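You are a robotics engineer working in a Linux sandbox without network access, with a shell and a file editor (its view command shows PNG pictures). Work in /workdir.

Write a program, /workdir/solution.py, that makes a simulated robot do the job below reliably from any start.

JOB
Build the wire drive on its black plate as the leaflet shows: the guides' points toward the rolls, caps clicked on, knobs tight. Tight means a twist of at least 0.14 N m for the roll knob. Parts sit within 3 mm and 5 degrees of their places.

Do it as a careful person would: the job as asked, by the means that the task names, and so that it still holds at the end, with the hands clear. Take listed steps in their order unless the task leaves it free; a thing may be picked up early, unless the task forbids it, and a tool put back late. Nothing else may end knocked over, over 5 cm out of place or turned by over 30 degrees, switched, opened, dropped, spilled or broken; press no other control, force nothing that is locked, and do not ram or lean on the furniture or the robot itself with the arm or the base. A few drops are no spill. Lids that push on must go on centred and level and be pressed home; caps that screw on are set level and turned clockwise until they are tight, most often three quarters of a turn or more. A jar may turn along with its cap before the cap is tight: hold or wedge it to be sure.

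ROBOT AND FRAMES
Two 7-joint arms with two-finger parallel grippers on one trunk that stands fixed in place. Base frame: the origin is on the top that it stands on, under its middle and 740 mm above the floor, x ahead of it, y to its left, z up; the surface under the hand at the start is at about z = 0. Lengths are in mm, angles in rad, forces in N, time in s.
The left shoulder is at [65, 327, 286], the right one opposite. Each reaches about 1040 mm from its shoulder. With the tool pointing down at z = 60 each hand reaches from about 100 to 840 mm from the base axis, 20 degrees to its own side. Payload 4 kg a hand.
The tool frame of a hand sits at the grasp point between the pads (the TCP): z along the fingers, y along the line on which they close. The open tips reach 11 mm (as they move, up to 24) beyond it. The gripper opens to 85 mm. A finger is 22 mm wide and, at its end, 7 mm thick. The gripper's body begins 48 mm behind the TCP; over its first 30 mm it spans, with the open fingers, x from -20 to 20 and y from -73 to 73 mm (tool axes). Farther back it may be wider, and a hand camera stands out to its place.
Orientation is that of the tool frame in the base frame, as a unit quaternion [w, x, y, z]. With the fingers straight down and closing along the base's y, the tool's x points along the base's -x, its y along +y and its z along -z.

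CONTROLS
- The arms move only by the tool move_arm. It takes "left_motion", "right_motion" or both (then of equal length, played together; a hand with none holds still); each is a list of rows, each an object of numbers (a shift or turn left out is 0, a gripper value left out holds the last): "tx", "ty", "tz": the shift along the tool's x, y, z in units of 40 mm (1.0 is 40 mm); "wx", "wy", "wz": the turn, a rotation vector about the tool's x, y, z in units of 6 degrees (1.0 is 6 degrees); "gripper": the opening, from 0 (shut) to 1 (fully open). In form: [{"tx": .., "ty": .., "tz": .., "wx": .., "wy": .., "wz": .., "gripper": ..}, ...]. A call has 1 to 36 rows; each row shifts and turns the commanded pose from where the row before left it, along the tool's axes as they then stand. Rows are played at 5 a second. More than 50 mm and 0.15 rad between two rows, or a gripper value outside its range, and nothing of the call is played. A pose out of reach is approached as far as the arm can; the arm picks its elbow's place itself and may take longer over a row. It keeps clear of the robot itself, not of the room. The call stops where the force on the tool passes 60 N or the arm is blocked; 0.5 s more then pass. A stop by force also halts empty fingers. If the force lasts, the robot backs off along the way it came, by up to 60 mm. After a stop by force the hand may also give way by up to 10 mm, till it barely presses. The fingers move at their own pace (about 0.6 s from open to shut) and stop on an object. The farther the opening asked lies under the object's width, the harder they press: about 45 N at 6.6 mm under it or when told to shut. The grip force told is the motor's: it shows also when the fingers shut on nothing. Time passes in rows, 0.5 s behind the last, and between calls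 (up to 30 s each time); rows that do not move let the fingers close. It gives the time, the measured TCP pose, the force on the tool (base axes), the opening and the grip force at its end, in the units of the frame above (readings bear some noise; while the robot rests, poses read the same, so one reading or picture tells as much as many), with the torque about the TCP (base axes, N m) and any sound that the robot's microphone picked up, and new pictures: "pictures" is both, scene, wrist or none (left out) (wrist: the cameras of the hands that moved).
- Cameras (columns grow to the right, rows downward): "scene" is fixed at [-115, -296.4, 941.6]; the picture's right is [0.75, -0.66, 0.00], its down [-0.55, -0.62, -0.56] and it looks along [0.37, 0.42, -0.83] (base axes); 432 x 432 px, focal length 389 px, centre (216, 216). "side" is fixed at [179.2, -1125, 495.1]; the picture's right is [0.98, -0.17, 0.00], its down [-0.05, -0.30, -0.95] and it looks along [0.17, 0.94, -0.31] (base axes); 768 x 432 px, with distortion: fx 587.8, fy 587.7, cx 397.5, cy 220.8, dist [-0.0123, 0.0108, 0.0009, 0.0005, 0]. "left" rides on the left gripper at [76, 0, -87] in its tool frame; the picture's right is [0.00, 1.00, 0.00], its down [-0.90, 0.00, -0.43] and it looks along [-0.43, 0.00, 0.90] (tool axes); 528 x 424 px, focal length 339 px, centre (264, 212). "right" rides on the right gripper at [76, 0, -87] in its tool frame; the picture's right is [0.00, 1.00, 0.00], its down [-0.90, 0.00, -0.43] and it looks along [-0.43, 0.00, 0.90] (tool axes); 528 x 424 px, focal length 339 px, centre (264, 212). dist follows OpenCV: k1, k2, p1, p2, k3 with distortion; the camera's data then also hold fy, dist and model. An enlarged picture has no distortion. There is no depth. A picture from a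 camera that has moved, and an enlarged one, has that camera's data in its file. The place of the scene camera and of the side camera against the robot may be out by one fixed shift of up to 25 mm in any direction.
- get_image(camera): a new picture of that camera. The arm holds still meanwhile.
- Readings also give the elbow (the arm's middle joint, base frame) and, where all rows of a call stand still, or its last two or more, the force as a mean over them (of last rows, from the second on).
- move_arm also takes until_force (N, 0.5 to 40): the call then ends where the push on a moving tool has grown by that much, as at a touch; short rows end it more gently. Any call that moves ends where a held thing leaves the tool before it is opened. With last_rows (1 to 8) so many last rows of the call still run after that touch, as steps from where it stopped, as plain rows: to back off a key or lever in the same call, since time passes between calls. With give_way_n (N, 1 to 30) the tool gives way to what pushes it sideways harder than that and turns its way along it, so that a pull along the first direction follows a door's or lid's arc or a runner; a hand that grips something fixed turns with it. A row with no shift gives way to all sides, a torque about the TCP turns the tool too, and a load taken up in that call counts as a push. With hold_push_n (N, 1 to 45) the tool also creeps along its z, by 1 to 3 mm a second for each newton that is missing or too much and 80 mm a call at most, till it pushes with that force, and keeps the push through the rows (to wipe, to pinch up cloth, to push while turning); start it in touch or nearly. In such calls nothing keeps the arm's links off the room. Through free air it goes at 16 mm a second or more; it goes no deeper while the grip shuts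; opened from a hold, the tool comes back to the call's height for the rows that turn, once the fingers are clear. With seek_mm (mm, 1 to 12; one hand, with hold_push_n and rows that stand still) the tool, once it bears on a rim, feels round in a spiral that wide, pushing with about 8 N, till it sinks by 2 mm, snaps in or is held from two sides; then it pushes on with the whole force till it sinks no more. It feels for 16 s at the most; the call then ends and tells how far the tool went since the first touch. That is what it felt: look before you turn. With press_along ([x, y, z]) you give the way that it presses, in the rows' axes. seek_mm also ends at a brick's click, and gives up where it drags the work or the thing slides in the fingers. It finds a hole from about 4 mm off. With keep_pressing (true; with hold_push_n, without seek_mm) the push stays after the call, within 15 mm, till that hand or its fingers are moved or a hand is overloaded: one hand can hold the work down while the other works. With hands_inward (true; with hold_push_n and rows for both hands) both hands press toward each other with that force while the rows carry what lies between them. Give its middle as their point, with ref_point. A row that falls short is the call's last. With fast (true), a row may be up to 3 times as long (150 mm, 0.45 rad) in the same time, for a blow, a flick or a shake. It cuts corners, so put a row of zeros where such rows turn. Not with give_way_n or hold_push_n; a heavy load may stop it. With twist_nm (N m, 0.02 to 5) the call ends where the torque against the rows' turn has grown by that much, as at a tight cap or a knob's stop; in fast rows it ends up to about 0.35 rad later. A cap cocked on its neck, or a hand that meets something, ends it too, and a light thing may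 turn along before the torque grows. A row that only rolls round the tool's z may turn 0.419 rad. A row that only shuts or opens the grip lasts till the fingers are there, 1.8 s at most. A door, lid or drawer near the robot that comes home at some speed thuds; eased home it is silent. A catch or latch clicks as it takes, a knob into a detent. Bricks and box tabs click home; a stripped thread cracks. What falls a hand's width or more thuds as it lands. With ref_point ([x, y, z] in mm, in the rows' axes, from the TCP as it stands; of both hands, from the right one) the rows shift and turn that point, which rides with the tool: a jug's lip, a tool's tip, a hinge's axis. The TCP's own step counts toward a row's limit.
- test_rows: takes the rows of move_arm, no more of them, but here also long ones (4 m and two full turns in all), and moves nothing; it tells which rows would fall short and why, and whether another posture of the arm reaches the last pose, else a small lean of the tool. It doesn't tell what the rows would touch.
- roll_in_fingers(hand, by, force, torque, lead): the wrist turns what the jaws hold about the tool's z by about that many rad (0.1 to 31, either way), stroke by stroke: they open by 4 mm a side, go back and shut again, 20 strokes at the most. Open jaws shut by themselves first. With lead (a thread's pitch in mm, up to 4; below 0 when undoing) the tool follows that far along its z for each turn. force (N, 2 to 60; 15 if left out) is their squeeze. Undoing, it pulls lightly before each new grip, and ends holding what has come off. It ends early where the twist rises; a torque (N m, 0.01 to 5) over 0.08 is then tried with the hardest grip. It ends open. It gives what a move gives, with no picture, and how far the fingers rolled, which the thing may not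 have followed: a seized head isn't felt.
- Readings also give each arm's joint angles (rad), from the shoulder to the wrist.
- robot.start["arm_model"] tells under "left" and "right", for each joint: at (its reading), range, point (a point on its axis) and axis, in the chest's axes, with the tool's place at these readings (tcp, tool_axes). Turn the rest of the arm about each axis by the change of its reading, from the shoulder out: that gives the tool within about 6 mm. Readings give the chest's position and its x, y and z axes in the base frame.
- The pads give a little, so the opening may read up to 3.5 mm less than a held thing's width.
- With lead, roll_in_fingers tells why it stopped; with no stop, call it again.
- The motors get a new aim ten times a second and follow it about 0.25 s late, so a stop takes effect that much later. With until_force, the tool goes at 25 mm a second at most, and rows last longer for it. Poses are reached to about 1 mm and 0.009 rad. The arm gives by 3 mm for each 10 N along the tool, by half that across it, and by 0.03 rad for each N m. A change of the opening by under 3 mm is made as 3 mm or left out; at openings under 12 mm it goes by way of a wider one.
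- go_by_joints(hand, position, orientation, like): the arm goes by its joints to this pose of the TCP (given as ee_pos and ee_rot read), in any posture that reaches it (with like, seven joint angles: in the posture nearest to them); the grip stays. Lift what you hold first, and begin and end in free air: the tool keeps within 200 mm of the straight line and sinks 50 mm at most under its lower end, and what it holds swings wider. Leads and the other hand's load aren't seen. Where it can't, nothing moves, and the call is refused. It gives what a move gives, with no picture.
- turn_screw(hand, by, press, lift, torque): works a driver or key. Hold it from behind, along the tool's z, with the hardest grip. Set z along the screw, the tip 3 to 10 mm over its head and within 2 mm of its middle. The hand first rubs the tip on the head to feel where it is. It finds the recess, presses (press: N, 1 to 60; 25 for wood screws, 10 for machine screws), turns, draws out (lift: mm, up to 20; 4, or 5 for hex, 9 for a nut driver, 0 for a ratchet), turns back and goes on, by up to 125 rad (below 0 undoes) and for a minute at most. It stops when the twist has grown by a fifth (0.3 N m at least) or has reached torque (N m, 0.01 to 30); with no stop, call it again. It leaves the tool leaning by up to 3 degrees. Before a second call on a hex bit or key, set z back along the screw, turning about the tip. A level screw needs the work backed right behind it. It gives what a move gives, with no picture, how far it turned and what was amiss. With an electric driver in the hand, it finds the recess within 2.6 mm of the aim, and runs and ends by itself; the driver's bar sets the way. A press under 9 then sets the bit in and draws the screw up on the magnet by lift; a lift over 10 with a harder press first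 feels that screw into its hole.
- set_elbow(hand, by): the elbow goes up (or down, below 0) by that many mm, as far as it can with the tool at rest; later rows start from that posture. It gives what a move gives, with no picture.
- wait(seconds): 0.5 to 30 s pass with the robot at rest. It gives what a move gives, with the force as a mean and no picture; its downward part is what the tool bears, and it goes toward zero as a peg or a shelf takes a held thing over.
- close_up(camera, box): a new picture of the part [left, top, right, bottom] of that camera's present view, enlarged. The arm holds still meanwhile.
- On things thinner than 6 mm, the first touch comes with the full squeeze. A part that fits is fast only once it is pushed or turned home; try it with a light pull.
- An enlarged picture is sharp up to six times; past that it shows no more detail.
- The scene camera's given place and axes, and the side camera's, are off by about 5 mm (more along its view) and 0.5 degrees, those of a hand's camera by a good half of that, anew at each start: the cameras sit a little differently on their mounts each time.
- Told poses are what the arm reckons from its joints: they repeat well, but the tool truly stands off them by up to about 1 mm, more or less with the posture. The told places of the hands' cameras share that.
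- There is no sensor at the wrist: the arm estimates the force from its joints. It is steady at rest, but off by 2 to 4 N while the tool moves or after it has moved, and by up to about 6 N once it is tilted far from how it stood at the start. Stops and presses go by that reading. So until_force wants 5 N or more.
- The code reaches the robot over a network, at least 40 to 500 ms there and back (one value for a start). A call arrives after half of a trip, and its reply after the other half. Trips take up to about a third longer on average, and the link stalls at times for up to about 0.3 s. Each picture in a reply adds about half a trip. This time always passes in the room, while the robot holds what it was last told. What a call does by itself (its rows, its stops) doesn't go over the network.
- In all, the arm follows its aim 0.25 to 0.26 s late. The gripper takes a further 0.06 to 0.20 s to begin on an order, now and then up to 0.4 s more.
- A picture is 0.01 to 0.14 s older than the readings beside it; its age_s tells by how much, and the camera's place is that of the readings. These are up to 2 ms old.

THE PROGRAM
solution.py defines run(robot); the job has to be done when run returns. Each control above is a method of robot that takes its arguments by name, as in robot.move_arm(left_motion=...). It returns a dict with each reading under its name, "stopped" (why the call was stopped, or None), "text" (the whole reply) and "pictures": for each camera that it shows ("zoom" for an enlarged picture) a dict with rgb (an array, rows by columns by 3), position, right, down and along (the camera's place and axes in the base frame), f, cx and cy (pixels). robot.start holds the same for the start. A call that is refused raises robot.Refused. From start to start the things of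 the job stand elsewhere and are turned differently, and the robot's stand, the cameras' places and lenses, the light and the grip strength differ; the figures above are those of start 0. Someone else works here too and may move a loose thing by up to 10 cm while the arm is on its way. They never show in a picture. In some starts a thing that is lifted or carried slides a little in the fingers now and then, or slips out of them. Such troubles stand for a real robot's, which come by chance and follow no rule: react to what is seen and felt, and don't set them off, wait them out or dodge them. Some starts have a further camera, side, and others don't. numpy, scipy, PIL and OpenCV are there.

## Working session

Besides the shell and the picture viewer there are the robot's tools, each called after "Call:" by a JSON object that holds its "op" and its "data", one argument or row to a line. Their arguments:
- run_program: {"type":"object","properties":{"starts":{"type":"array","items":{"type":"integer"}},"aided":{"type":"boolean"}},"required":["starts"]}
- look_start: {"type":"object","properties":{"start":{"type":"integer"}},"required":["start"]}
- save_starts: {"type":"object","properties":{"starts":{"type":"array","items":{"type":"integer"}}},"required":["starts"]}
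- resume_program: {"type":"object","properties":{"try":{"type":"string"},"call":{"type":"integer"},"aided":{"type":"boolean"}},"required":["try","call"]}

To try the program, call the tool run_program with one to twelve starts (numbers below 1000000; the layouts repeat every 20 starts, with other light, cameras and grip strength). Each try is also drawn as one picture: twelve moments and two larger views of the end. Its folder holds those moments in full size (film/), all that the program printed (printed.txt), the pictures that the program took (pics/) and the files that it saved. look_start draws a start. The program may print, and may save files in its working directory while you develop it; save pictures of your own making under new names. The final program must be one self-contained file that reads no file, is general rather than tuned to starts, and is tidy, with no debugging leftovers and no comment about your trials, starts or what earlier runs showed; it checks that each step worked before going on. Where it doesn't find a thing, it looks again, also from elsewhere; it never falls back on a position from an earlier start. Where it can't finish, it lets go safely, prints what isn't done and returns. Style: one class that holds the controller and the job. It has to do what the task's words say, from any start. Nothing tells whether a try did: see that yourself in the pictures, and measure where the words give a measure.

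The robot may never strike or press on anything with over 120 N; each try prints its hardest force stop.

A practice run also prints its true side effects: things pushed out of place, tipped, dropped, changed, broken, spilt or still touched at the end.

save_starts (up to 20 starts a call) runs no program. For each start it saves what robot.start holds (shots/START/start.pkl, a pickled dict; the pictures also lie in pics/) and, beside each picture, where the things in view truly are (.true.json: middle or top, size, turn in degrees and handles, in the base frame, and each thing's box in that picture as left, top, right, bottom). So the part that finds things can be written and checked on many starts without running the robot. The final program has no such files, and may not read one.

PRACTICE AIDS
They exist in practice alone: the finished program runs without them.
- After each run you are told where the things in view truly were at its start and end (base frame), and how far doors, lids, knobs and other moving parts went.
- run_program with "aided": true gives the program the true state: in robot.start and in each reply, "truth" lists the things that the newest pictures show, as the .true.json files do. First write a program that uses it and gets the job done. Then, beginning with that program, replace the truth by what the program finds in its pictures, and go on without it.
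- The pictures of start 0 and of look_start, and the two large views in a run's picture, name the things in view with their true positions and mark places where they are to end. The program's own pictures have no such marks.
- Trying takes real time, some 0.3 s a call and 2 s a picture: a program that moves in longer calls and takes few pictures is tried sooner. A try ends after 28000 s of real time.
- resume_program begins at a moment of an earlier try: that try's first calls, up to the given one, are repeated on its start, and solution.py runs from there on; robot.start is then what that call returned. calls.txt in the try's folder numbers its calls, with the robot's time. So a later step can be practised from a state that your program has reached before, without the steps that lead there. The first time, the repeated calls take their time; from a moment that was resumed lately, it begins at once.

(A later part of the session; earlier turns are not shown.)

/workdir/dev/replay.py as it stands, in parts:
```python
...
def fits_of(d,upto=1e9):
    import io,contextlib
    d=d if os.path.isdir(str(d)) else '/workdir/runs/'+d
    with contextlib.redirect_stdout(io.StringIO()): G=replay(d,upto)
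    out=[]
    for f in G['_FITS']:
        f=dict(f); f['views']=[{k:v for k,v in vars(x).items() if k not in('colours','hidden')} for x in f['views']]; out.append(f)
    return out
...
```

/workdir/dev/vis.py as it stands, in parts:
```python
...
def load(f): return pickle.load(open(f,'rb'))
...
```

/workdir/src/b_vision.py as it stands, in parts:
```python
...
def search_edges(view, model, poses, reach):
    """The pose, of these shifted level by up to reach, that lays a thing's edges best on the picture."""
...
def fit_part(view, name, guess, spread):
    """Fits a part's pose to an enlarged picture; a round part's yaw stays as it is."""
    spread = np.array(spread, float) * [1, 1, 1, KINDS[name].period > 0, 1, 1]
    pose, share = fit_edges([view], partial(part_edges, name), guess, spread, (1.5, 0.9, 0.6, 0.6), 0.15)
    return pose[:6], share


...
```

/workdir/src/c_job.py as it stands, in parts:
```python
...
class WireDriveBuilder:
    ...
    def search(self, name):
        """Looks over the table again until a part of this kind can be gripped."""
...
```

View /tmp/m.png

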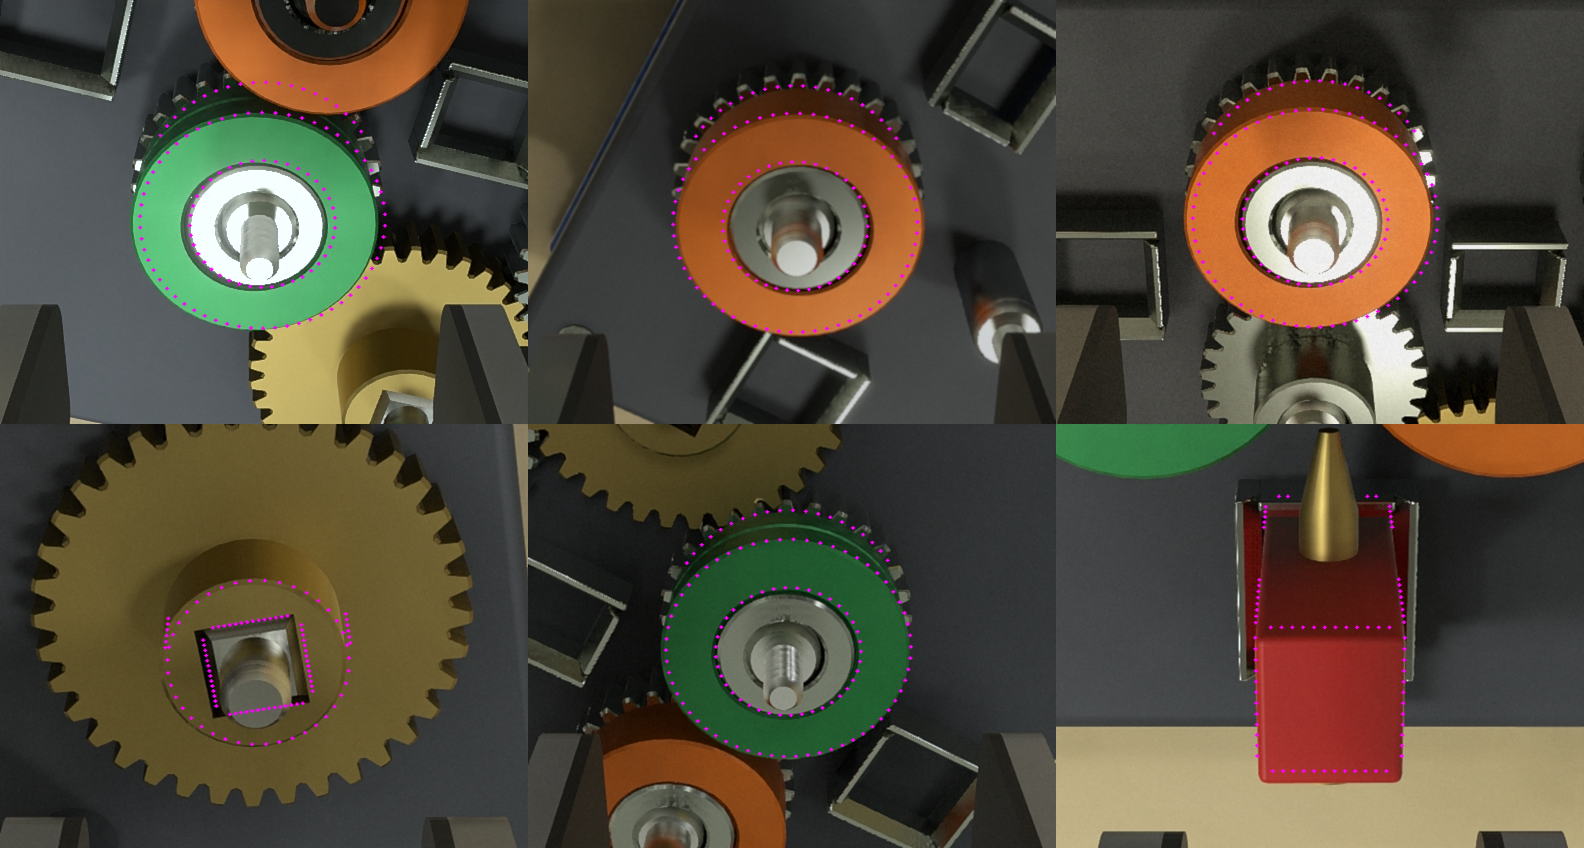

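```bash
cd /workdir; cat > /tmp/t5.py <<'E'
import sys; sys.path.insert(0,'/workdir/dev')
from vis import *
from replay import fits_of
if not os.path.exists('/workdir/data/confirms.pkl'):
    F=[('17/9',f) for f in fits_of(f'017_start9')]
    for s in range(5,17): F+=[(s,f) for f in load(f'/workdir/data/fits_015_start{s}.pkl')]
    for s in range(1,5): F+=[(s,f) for f in load(f'/workdir/data/fits_013_start{s}.pkl')]
    for s in (6,15,5): F+=[(f'16/{s}',f) for f in fits_of(f'016_start{s}') if f['share']<0.55]
    C=[(s,f) for s,f in F if f['name']!='plate' and f['spread'][2]==1]
    pickle.dump(C,open('/workdir/data/confirms.pkl','wb'))
C=load('/workdir/data/confirms.pkl')
out=[]
for s,f in C:
    v=SimpleNamespace(**f['views'][0]); g=np.array(f['guess'],float); n=f['name']; sh=[]
    for z in (0,4,8,12):
        guess=search_edges(v,partial(part_edges,n),[g+[0,0,z,0,0,0]],(1.8,1.8))
        p,share=fit_part(v,n,guess,[1,1,0.7,3,0,0]); sh.append(share)
        if z==0: p0=p-g
    out.append((sh[0]-max(sh[1:]),s,f['n'],n,np.array(sh),p0[:4]))
for o in sorted(out,key=lambda o:o[0])[:22]: print(*o[1:])
print()
for o in sorted(out,key=lambda o:o[4][0])[:14]: print(*o[1:])
E
python3 /tmp/t5.py
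```

```text
16/5 180 plain roll [0.47 0.42 0.67 0.73] [-1.    1.52  0.05  0.  ]
13 285 middle guide [0.79 1.   0.77 0.62] [0.22 0.57 0.18 0.34]
16/5 164 plain roll [0.47 0.43 0.6  0.63] [-1.1   1.49  0.04  0.  ]
16/15 143 plain roll [0.46 0.36 0.55 0.58] [-1.19  1.76  0.    0.  ]
2 221 grooved roll [0.72 0.84 0.63 0.42] [ 0.17 -0.74  0.28  0.  ]
16/5 349 plain roll [0.5  0.42 0.55 0.62] [-0.25 -1.18 -0.04  0.  ]
9 197 plain roll [0.79 0.91 0.52 0.47] [-1.43 -0.19  0.35  0.  ]
7 251 grooved roll [0.86 0.97 0.55 0.31] [-0.19  0.37  0.32  0.  ]
16/6 158 plain roll [0.42 0.41 0.53 0.52] [-1.57 -1.68 -0.03  0.  ]
14 411 middle guide [0.85 0.95 0.71 0.62] [ 0.47  0.12  0.27 -0.26]
12 220 plain roll [0.82 0.92 0.48 0.3 ] [ 1.12 -0.43  0.1   0.  ]
16/5 364 plain roll [0.52 0.42 0.57 0.61] [ 0.51 -0.51 -0.02  0.  ]
1 367 outlet guide [0.51 0.55 0.59 0.56] [ 1.19  0.61 -0.04 -0.43]
10 190 plain roll [0.82 0.89 0.68 0.66] [0.05 1.47 0.28 0.  ]
1 194 roll gear [0.82 0.89 0.49 0.44] [-0.17 -0.41  0.07  0.  ]
6 110 roll gear [0.7  0.75 0.49 0.43] [ 0.72 -0.46 -0.15  0.  ]
7 136 roll gear [0.75 0.81 0.6  0.44] [-0.21  0.09  0.08  0.  ]
12 240 grooved roll [0.87 0.92 0.46 0.38] [-1.25 -0.67  0.46  0.  ]
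7 171 roll gear [0.82 0.87 0.62 0.53] [ 0.02 -0.76  0.1   0.  ]
5 197 roll gear [0.85 0.89 0.56 0.48] [ 0.51 -0.04  0.12  0.  ]
5 162 roll gear [0.88 0.92 0.57 0.48] [-0.3  -0.46  0.07  0.  ]
11 298 inlet guide [0.91 0.95 0.69 0.51] [0.02 0.35 0.35 0.13]

16/6 158 plain roll [0.42 0.41 0.53 0.52] [-1.57 -1.68 -0.03  0.  ]
16/15 143 plain roll [0.46 0.36 0.55 0.58] [-1.19  1.76  0.    0.  ]
16/5 164 plain roll [0.47 0.43 0.6  0.63] [-1.1   1.49  0.04  0.  ]
16/5 180 plain roll [0.47 0.42 0.67 0.73] [-1.    1.52  0.05  0.  ]
16/5 349 plain roll [0.5  0.42 0.55 0.62] [-0.25 -1.18 -0.04  0.  ]
1 367 outlet guide [0.51 0.55 0.59 0.56] [ 1.19  0.61 -0.04 -0.43]
16/5 364 plain roll [0.52 0.42 0.57 0.61] [ 0.51 -0.51 -0.02  0.  ]
6 110 roll gear [0.7  0.75 0.49 0.43] [ 0.72 -0.46 -0.15  0.  ]
16 442 knob [0.71 0.64 0.33 0.28] [-0.58  0.16 -0.06  0.  ]
2 221 grooved roll [0.72 0.84 0.63 0.42] [ 0.17 -0.74  0.28  0.  ]
11 93 roll gear [0.73 0.73 0.4  0.42] [-1.43 -0.24  0.1   0.  ]
3 154 roll gear [0.74 0.75 0.53 0.46] [-0.37 -0.62  0.09  0.  ]
8 93 roll gear [0.75 0.59 0.56 0.49] [-0.23  0.2  -0.04  0.  ]
10 132 roll gear [0.75 0.72 0.54 0.5 ] [ 0.1   0.66 -0.    0.  ]
```

```bash
cd /workdir; grep -H -B12 "isn't where it was seen" runs/015*/log.txt | grep -E "PICK|fit_edges|!!" | cut -c10-190 | sed 's/d \[.*\] share/share/' ; for s in 5 7 8 10 11 12 13 14 16; do grep "> roll" runs/015_start$s/log.txt | python3 -c "
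import sys,re
o=[];t=0
for l in sys.stdin:
    t+=float(re.search(r\"rolled': ([-0-9.]+)\",l)[1])
    if 'stopped' in l: o.append((round(t,1),re.search(r\"stopped': '(.{14})\",l)[1])); t=0
print(o,t)"; done
```

```text
start11/log.txt- 153  233.0   PICK roll gear G(16.2,<roll gear [242.5 605.5]>,left,P(242.5,605.5,36.2,y150.0,l0.0),21.8,31.8)
start11/log.txt- 156  239.2       fit_edges roll gear [236.15 598.19  -0.01   0.     0.     0.  ] share 0.05
start11/log.txt- 156  239.2       fit_edges middle guide [238.27 597.98  -0.   119.96   0.     0.  ] share 0.07
start11/log.txt- 156  239.2       fit_edges knob [236.12 598.74   0.01   0.     0.     0.  ] share 0.06
start11/log.txt: 156  239.2     !! the roll gear isn't where it was seen
start11/log.txt- 298  460.4   PICK middle guide G(19.7,<knob [ 442.1 -222.5]>,right,P(442.1,-222.5,40.5,y-90.0,l0.0),25,35)
start11/log.txt- 303  466.3       fit_edges roll gear [ 440.82 -215.47   -0.      0.      0.      0.  ] share 0.51
start11/log.txt- 303  466.3       fit_edges middle guide [ 447.   -219.24   -0.      5.76    0.      0.  ] share 0.54
start11/log.txt- 303  466.3       fit_edges knob [ 442.22 -223.35   -0.02    0.      0.      0.  ] share 1.00
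start11/log.txt: 303  466.3     !! the middle guide isn't where it was seen
start11/log.txt- 305  468.8   PICK middle guide G(19.6,<knob [ 506.4 -331.7]>,right,P(506.4,-331.7,40.5,y-90.0,l0.0),25,35)
start11/log.txt- 308  471.6       fit_edges roll gear [ 504.63 -323.76   -0.03    0.      0.      0.  ] share 0.47
start11/log.txt- 308  471.6       fit_edges middle guide [ 509.29 -329.29    0.01  157.67    0.      0.  ] share 0.50
start11/log.txt- 308  471.6       fit_edges knob [ 506.66 -331.62   -0.05    0.      0.      0.  ] share 0.97
start11/log.txt: 308  471.6     !! the middle guide isn't where it was seen
start12/log.txt- 412  818.1   PICK knob G(18.7,<knob [ 276.9 -619.7]>,right,P(276.9,-619.7,40.5,y-180.0,l0.0),25,35)
start12/log.txt- 415  824.5       fit_edges roll gear [ 283.55 -621.93   -0.      0.      0.      0.  ] share 0.37
start12/log.txt- 415  824.5       fit_edges middle guide [ 280.25 -623.33   -0.     97.87    0.      0.  ] share 0.36
start12/log.txt- 415  824.5       fit_edges knob [ 271.93 -621.93   -0.04    0.      0.      0.  ] share 0.29
start12/log.txt: 415  824.5     !! the knob isn't where it was seen
start14/log.txt- 320  565.3   PICK middle guide G(18.5,<knob [ 183.6 -236. ]>,left,P(183.6,-236.0,40.5,y225.0,l0.0),25,35)
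start14/log.txt- 324  570.5       fit_edges roll gear [ 187.6  -229.      0.02    0.      0.      0.  ] share 0.51
start14/log.txt- 324  570.5       fit_edges middle guide [ 187.13 -236.11    0.01  113.69    0.      0.  ] share 0.43
start14/log.txt- 324  570.5       fit_edges knob [ 183.54 -236.24   -0.03    0.      0.      0.  ] share 0.92
start14/log.txt: 324  570.5     !! the middle guide isn't where it was seen
start14/log.txt- 326  575.9   PICK middle guide G(19.1,<knob [ 251.8 -254.1]>,left,P(251.8,-254.1,40.5,y120.0,l0.0),25,35)
start14/log.txt- 329  579.4       fit_edges roll gear [ 257.32 -261.1     0.03    0.      0.      0.  ] share 0.59
start14/log.txt- 329  579.4       fit_edges middle guide [ 256.95 -256.05    0.01   31.99    0.      0.  ] share 0.49
start14/log.txt- 329  579.4       fit_edges knob [ 251.65 -254.91   -0.03    0.      0.      0.  ] share 0.89
start14/log.txt: 329  579.4     !! the middle guide isn't where it was seen
start8/log.txt- 271  490.3       fit_edges roll gear [ 421.32 -364.04    0.      0.      0.      0.  ] share 0.38
start8/log.txt- 271  490.3       fit_edges middle guide [ 428.47 -362.61   -0.02   32.93    0.      0.  ] share 0.38
start8/log.txt- 271  490.3       fit_edges knob [ 426.99 -356.82    0.02    0.      0.      0.  ] share 0.98
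start8/log.txt: 271  490.3     !! the middle guide isn't where it was seen
start8/log.txt- 280  514.7       fit_edges roll gear [477.17 132.48   0.01   0.     0.     0.  ] share 0.67
start8/log.txt- 280  514.7       fit_edges middle guide [484.5  134.13  -0.02  12.22   0.     0.  ] share 0.65
start8/log.txt- 280  514.7       fit_edges knob [485.   139.84  -0.06   0.     0.     0.  ] share 0.94
start8/log.txt: 280  514.7     !! the middle guide isn't where it was seen
[(37.3, 'the twist at t'), (37.7, 'the twist at t')] 0
[(37.4, 'the twist at t'), (37.3, 'the twist at t')] 0
[(37.5, 'the twist at t'), (37.2, 'the twist at t')] 0
[(37.4, 'the twist at t'), (37.2, 'the twist at t')] 0
[(37.4, 'the twist at t'), (37.2, 'the twist at t')] 0
[(37.4, 'the twist at t'), (37.5, 'the twist at t')] 0
[(37.3, 'the twist at t'), (37.7, 'the twist at t')] 0
[(37.4, 'the twist at t'), (37.0, 'the twist at t')] 0
[(37.4, 'the twist at t'), (37.6, 'the twist at t')] 0
```

```bash
cd /workdir; ls; wc -l src/*; cat dev/build.sh; cat src/a_head.py
```

```text
__pycache__
data
dev
pics
runs
shots
solution.py
src
start0
trials.txt
  248 src/a_head.py
  419 src/b_vision.py
  571 src/c_job.py
 1238 total
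#!/bin/bash
# dev/build.sh [final | extra-file]
cd /workdir
cat src/a_head.py src/b_vision.py src/c_job.py > solution.py
if [ "$1" != final ]; then cat dev/harness.py $1 >> solution.py; fi
python3 -m py_compile solution.py && wc -l solution.py
"""Builds the wire drive on its plate, in the order of the leaflet.

The hand cameras find the plate, the leaflet and the loose parts. Each part is
looked at closely, gripped, measured again in the fingers above its place and
pushed home. Lengths are in mm and angles in degrees unless noted.
"""
import itertools
from collections import Counter, namedtuple
from functools import partial
from types import SimpleNamespace

import cv2
import numpy as np
from scipy import ndimage
from scipy.spatial.transform import Rotation

# ------------------------------------------------------------------ the kit

# body: the upright cylinders (radius, top) that make up a part's outline;
# reach: the radius it takes up on the table; width: what the fingers close on
# (for a guide, across its flat sides); tips: the fingertips' height over its foot,
# as a rule and where room is short; period: the turn after which it fits again,
# 0 if it fits at any.
Kind = namedtuple("Kind", "colour body reach width tips period")
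KINDS = {
    "drive gear": Kind("brass", ((26.5, 10), (11, 24)), 27, 21.8, (12.5, 16), 90),
    "roll gear": Kind("grey", ((20.5, 10), (11, 24)), 21, 21.8, (12.5, 16), 0),
    "plain roll": Kind("orange", ((20, 13),), 20, 40, (3.5, 5.5), 0),
    "grooved roll": Kind("green", ((20, 13),), 20, 40, (3.5, 3.5), 0),
    "inlet guide": Kind("blue", ((10, 42),), 26, 16, (27, 34), 360),
    "middle guide": Kind("grey", ((7.7, 42),), 20, 12, (27, 34), 180),
    "outlet guide": Kind("red", ((10, 42),), 26, 16, (27, 34), 360),
    "cap": Kind("yellow", ((13.5, 15),), 14, 27, (4, 6), 0),
    "knob": Kind("grey", ((14, 3), (12.5, 28)), 14, 25, (17, 20), 0),
}
THREAD, PITCH = 5.5, 1.0  # how far a knob is screwed down, and how far for each turn
TIGHT = 0.22              # N m; the job asks for 0.14 at least

# The plate's frame: origin in the middle of its top, x along the arrow, y toward
# the motor. A place gives the part's foot when it is home, the height at which
# it first meets the plate, and for a guide the way that its point faces.
Place = namedtuple("Place", "name kind x y z entry facing")
PLATE_TOP = 50.0
FRONT, BACK, WIRE, SHAFT = -2.45, 38.5, 18.0, -33.8
PLACES = (
    Place("drive gear", "drive gear", 0, SHAFT, 0, 33, 0),
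    Place("front left gear", "roll gear", -35, FRONT, 0, 36, 0),
    Place("front right gear", "roll gear", 35, FRONT, 0, 36, 0),
    Place("back left gear", "roll gear", -35, BACK, 0, 33, 0),
    Place("back right gear", "roll gear", 35, BACK, 0, 33, 0),
    Place("left plain roll", "plain roll", -35, BACK, 10, 33, 0),
    Place("right plain roll", "plain roll", 35, BACK, 10, 33, 0),
    Place("left grooved roll", "grooved roll", -35, FRONT, 10, 36, 0),
    Place("right grooved roll", "grooved roll", 35, FRONT, 10, 36, 0),
    Place("inlet guide", "inlet guide", -74.9, WIRE, 0, 14, 0),
    Place("middle guide", "middle guide", 0, WIRE, 0, 14, 0),
    Place("outlet guide", "outlet guide", 74.9, WIRE, 0, 14, 180),
    Place("left cap", "cap", -35, BACK, 24, 33, 0),
    Place("right cap", "cap", 35, BACK, 24, 33, 0),
    Place("drive gear's cap", "cap", 0, SHAFT, 24, 33, 0),
    Place("left knob", "knob", -35, FRONT, 24, 36, 0),
    Place("right knob", "knob", 35, FRONT, 24, 36, 0),
)
ARROW = ((80.1, -51.9), (65.75, -45.75), (65.75, -50.35), (39.9, -50.35),
         (39.9, -53.45), (65.75, -53.45), (65.75, -58.05))
HOUSING = ((-101, -71, -50), (101, 71, 0.5))
MOTOR = (15.5, -22.0, 117.0)     # a cylinder along y: its radius, the z of its axis, the y of its end
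LEAFLET = (210.0, 139.0, 266.0)  # half its width; how far back and up its top edge is

# ---------------------------------------------------------------- the robot

SIDES = {"left": 1, "right": -1}
SHOULDER = {hand: np.array([60.0, 330.0 * side, 285.7]) for hand, side in SIDES.items()}
WRIST_TO_TCP = 309.5
# The robot's own feet on the table, as upright cylinders (x, y, radius, top).
ROBOT_FEET = ((60, 330, 58, 330), (60, -330, 58, 330), (0, 0, 50, 330), (52, 0, 32, 105))
# Rounds of spots (x, y on a hand's own side, yaw) from above which the table is searched.
SCANS = (((300, 450, 180), (520, 380, 135), (400, 0, 90), (250, 130, 90)),
         ((150, 520, 150), (450, 500, 100), (560, 200, 200), (330, 200, 220), (120, 100, 30)))
HOVER = 70.0  # a hand looks at a part from this far above its grip
HIGH = 345.0  # at this height a hand is clear of everything on the table
UP = np.array([0.0, 0.0, 1.0])

# A hand's pose: the TCP, the turn about the vertical (unwrapped, so that it tells
# the wrist's winding) and the lean about the line on which the fingers close.
Pose = namedtuple("Pose", "at yaw lean")

# A way to take a part: how good it is, the hand and its pose, the width that the
# fingers close on and their opening before that.
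Grip = namedtuple("Grip", "merit part hand pose width opening")

# A part in the fingers: its foot in the tool's frame, the hand's lean at which it
# stands upright, its yaw less the hand's, and the opening that it keeps.
Hold = namedtuple("Hold", "name foot lean twist width")


def turned(axis, degrees):
    c, s = np.cos(np.radians(degrees)), np.sin(np.radians(degrees))
    return np.array({"x": [[1, 0, 0], [0, c, -s], [0, s, c]],
                     "y": [[c, 0, s], [0, 1, 0], [-s, 0, c]],
                     "z": [[c, -s, 0], [s, c, 0], [0, 0, 1]]}[axis], float)


def tool_axes(yaw, lean):
    return turned("z", yaw) @ turned("y", lean + 180)


def wrapped(degrees, period=360):
    return (degrees + period / 2) % period - period / 2


def heading(vector):
    return np.degrees(np.arctan2(vector[1], vector[0]))


def unit(vectors):
    return vectors / (np.linalg.norm(vectors, axis=-1, keepdims=True) + 1e-12)


def tip_reach(opening):
    """How far the fingertips stand beyond the TCP."""
    return 24.0 - 13.0 * ((opening - 10.0) / 75.0) ** 2


def finger_balls(opening, side):
    """Balls (x, y, z, radius) that fill one finger, in the tool's frame."""
    y, z = opening / 2, tip_reach(opening)
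    balls = [(x, y + 3.8, z - d, 3.8) for x in (-7.2, 0, 7.2) for d in (3.8, 12, 22, 33)]
    balls += [(x, y + 8, z - d, 5.5) for x in (-3, 3) for d in (12, 22, 32)]
    balls += [(0, y + 16, z - 52, 18), (0, 53, -66, 20), (0, 20, -70, 22)]
    return np.array(balls, float) * [1, side, 1, 1]


def hand_balls(opening):
    """Balls that fill the whole hand with its cameras, up to the wrist."""
    body = [(0, 0, z, 46) for z in range(-120, -340, -40)]
    body += [(84, 0, -102, 26), (55, 0, -116, 18), (-44, 0, -116, 30),
             (58, -28, -164, 28), (58, 28, -164, 28)]
    return np.vstack([finger_balls(opening, 1), finger_balls(opening, -1), body])


def finger_solids(opening):
    """The corners of boxes that cover both fingers, in the tool's frame."""
    y, z = opening / 2, tip_reach(opening)
    boxes = [box_corners((-11.5, y, z - 40), (11.5, y + 8.5, z + 0.5)),
             box_corners((-9, y + 4, z - 50), (9, y + 15, z - 5)),
             box_corners((-14, y + 2, z - 64), (14, y + 26, z - 42)),
             np.vstack([box_corners((-18, y + 1, z - 62), (18, y + 28, z - 52)),
                        box_corners((-18, min(y, 4), -80), (18, 72, -66))])]
    return [box * [1, side, 1] for box in boxes for side in (1, -1)]


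def box_corners(low, high):
    return np.array(list(itertools.product(*zip(low, high))), float)


def cylinder_corners(foot, radius, top):
    angles = np.linspace(0, 2 * np.pi, 16, endpoint=False)
    return foot + np.array([(radius * np.cos(a), radius * np.sin(a), z) for a in angles for z in (0, top)])


def placed(frame, points):
    """Points of an upright frame (x, y, z, yaw) in the base frame."""
    return np.asarray(points, float) @ turned("z", frame[3]).T + frame[:3]


def raised(pose, by):
    return pose._replace(at=pose.at + by * UP)


def wrist_of(hand, pose):
    """The middle of the wrist, from the shoulder."""
    return pose.at - WRIST_TO_TCP * tool_axes(pose.yaw, pose.lean)[:, 2] - SHOULDER[hand]


def ease(hand, pose):
    """How far a pose lies within the elbow's range (mm) and the wrist's (degrees)."""
    wrist = wrist_of(hand, pose)
    span, winding = np.linalg.norm(wrist), SIDES[hand] * (pose.yaw - heading(wrist))
    return min(span - 255, 720 - span, 2 * (winding - 25), 2 * (335 - winding))


def yaws_for(hand, point, step, first=0.0):
    """The yaws, step apart, that a wrist over this point can be wound to."""
    middle = heading(point - SHOULDER[hand]) + 180 * SIDES[hand]
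    return [yaw for yaw in first % step + np.arange(-720, 720, step) if abs(yaw - middle) < 175]


def in_steps(poses):
    """The poses after the first, with as many between them as the rows' limits ask for."""
    path = []
    for a, b in zip(poses, poses[1:]):
        size = max(np.linalg.norm(b.at - a.at) / 40, np.hypot(b.yaw - a.yaw, b.lean - a.lean) / 7.5)
        count = int(np.ceil(size - 1e-3))
        path += [Pose(*(p + (q - p) * (k + 1) / count for p, q in zip(a, b))) for k in range(count)]
    return path or [poses[-1]]


def in_between(poses):
    """The poses, with two more between each pair."""
    return [Pose(*(p + (q - p) * k / 3 for p, q in zip(a, b))) for a, b in zip(poses, poses[1:]) for k in (1, 2, 3)]


def lifted(hand, pose, height):
    """The pose raised to at least this height, away from the other arm and drawn in to stay within reach."""
    pose = raised(pose, max(0.0, height - pose.at[2]))
    apart = (pose.at - SHOULDER[hand] * [1, -1, 1]) * [1, 1, 0]
    pose = pose._replace(at=pose.at + max(0.55 * pose.at[2] - np.linalg.norm(apart), 0) * unit(apart))
    wrist = wrist_of(hand, pose)
    excess = np.hypot(*wrist[:2]) - np.sqrt(max(722 ** 2 - wrist[2] ** 2, 0))
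    return pose._replace(at=pose.at - max(excess, 0) * unit(wrist * [1, 1, 0]))


def route(hand, start, goal, height):
    """A way up to this height, round the shoulder and down to the goal."""
    ends = []
    for pose in (start, goal):
        wrist = wrist_of(hand, lifted(hand, pose, height))
        ends.append(np.array([np.hypot(*wrist[:2]), heading(wrist), wrist[2], pose.yaw, pose.lean]))
    change = abs(ends[1] - ends[0])
    sweep = np.radians(change[1]) * max(ends[0][0], ends[1][0])
    count = int(max(np.linalg.norm([change[0], sweep, change[2]]) / 38, np.hypot(*change[3:]) / 7.4)) + 2
    crossing = []
    for radius, azimuth, z, yaw, lean in np.linspace(*ends, count):
        wrist = SHOULDER[hand] + turned("z", azimuth) @ [radius, 0, z]
        crossing.append(Pose(wrist + WRIST_TO_TCP * tool_axes(yaw, lean)[:, 2], yaw, lean))
    return in_steps([start, *crossing, goal])


def grip_pose(tips, width, yaw, lean):
    """The hand's pose with its fingertips closed on this point; leaning, it uses the lower corner of its pads."""
    aside = -np.clip(lean / 3, -5, 5)
    tips = tips + (11 - abs(aside)) * abs(np.sin(np.radians(lean))) * UP
    return Pose(tips - tool_axes(yaw, lean) @ [aside, 0, tip_reach(width)], yaw, lean)


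def carry_pose(hold, foot, yaw):
    """The hand's pose, at this yaw, that has the held part upright on this spot."""
    return Pose(foot - tool_axes(yaw, hold.lean) @ hold.foot, yaw, hold.lean)


def same_grip(grip, hand, pose):
    near = np.linalg.norm(grip.pose.at - pose.at) < 30 and abs(grip.pose.yaw - pose.yaw) < 40
    return grip.hand == hand and near and abs(grip.pose.lean - pose.lean) < 15


def best_of(grips):
    return max(grips, key=lambda grip: grip.merit, default=None)
```

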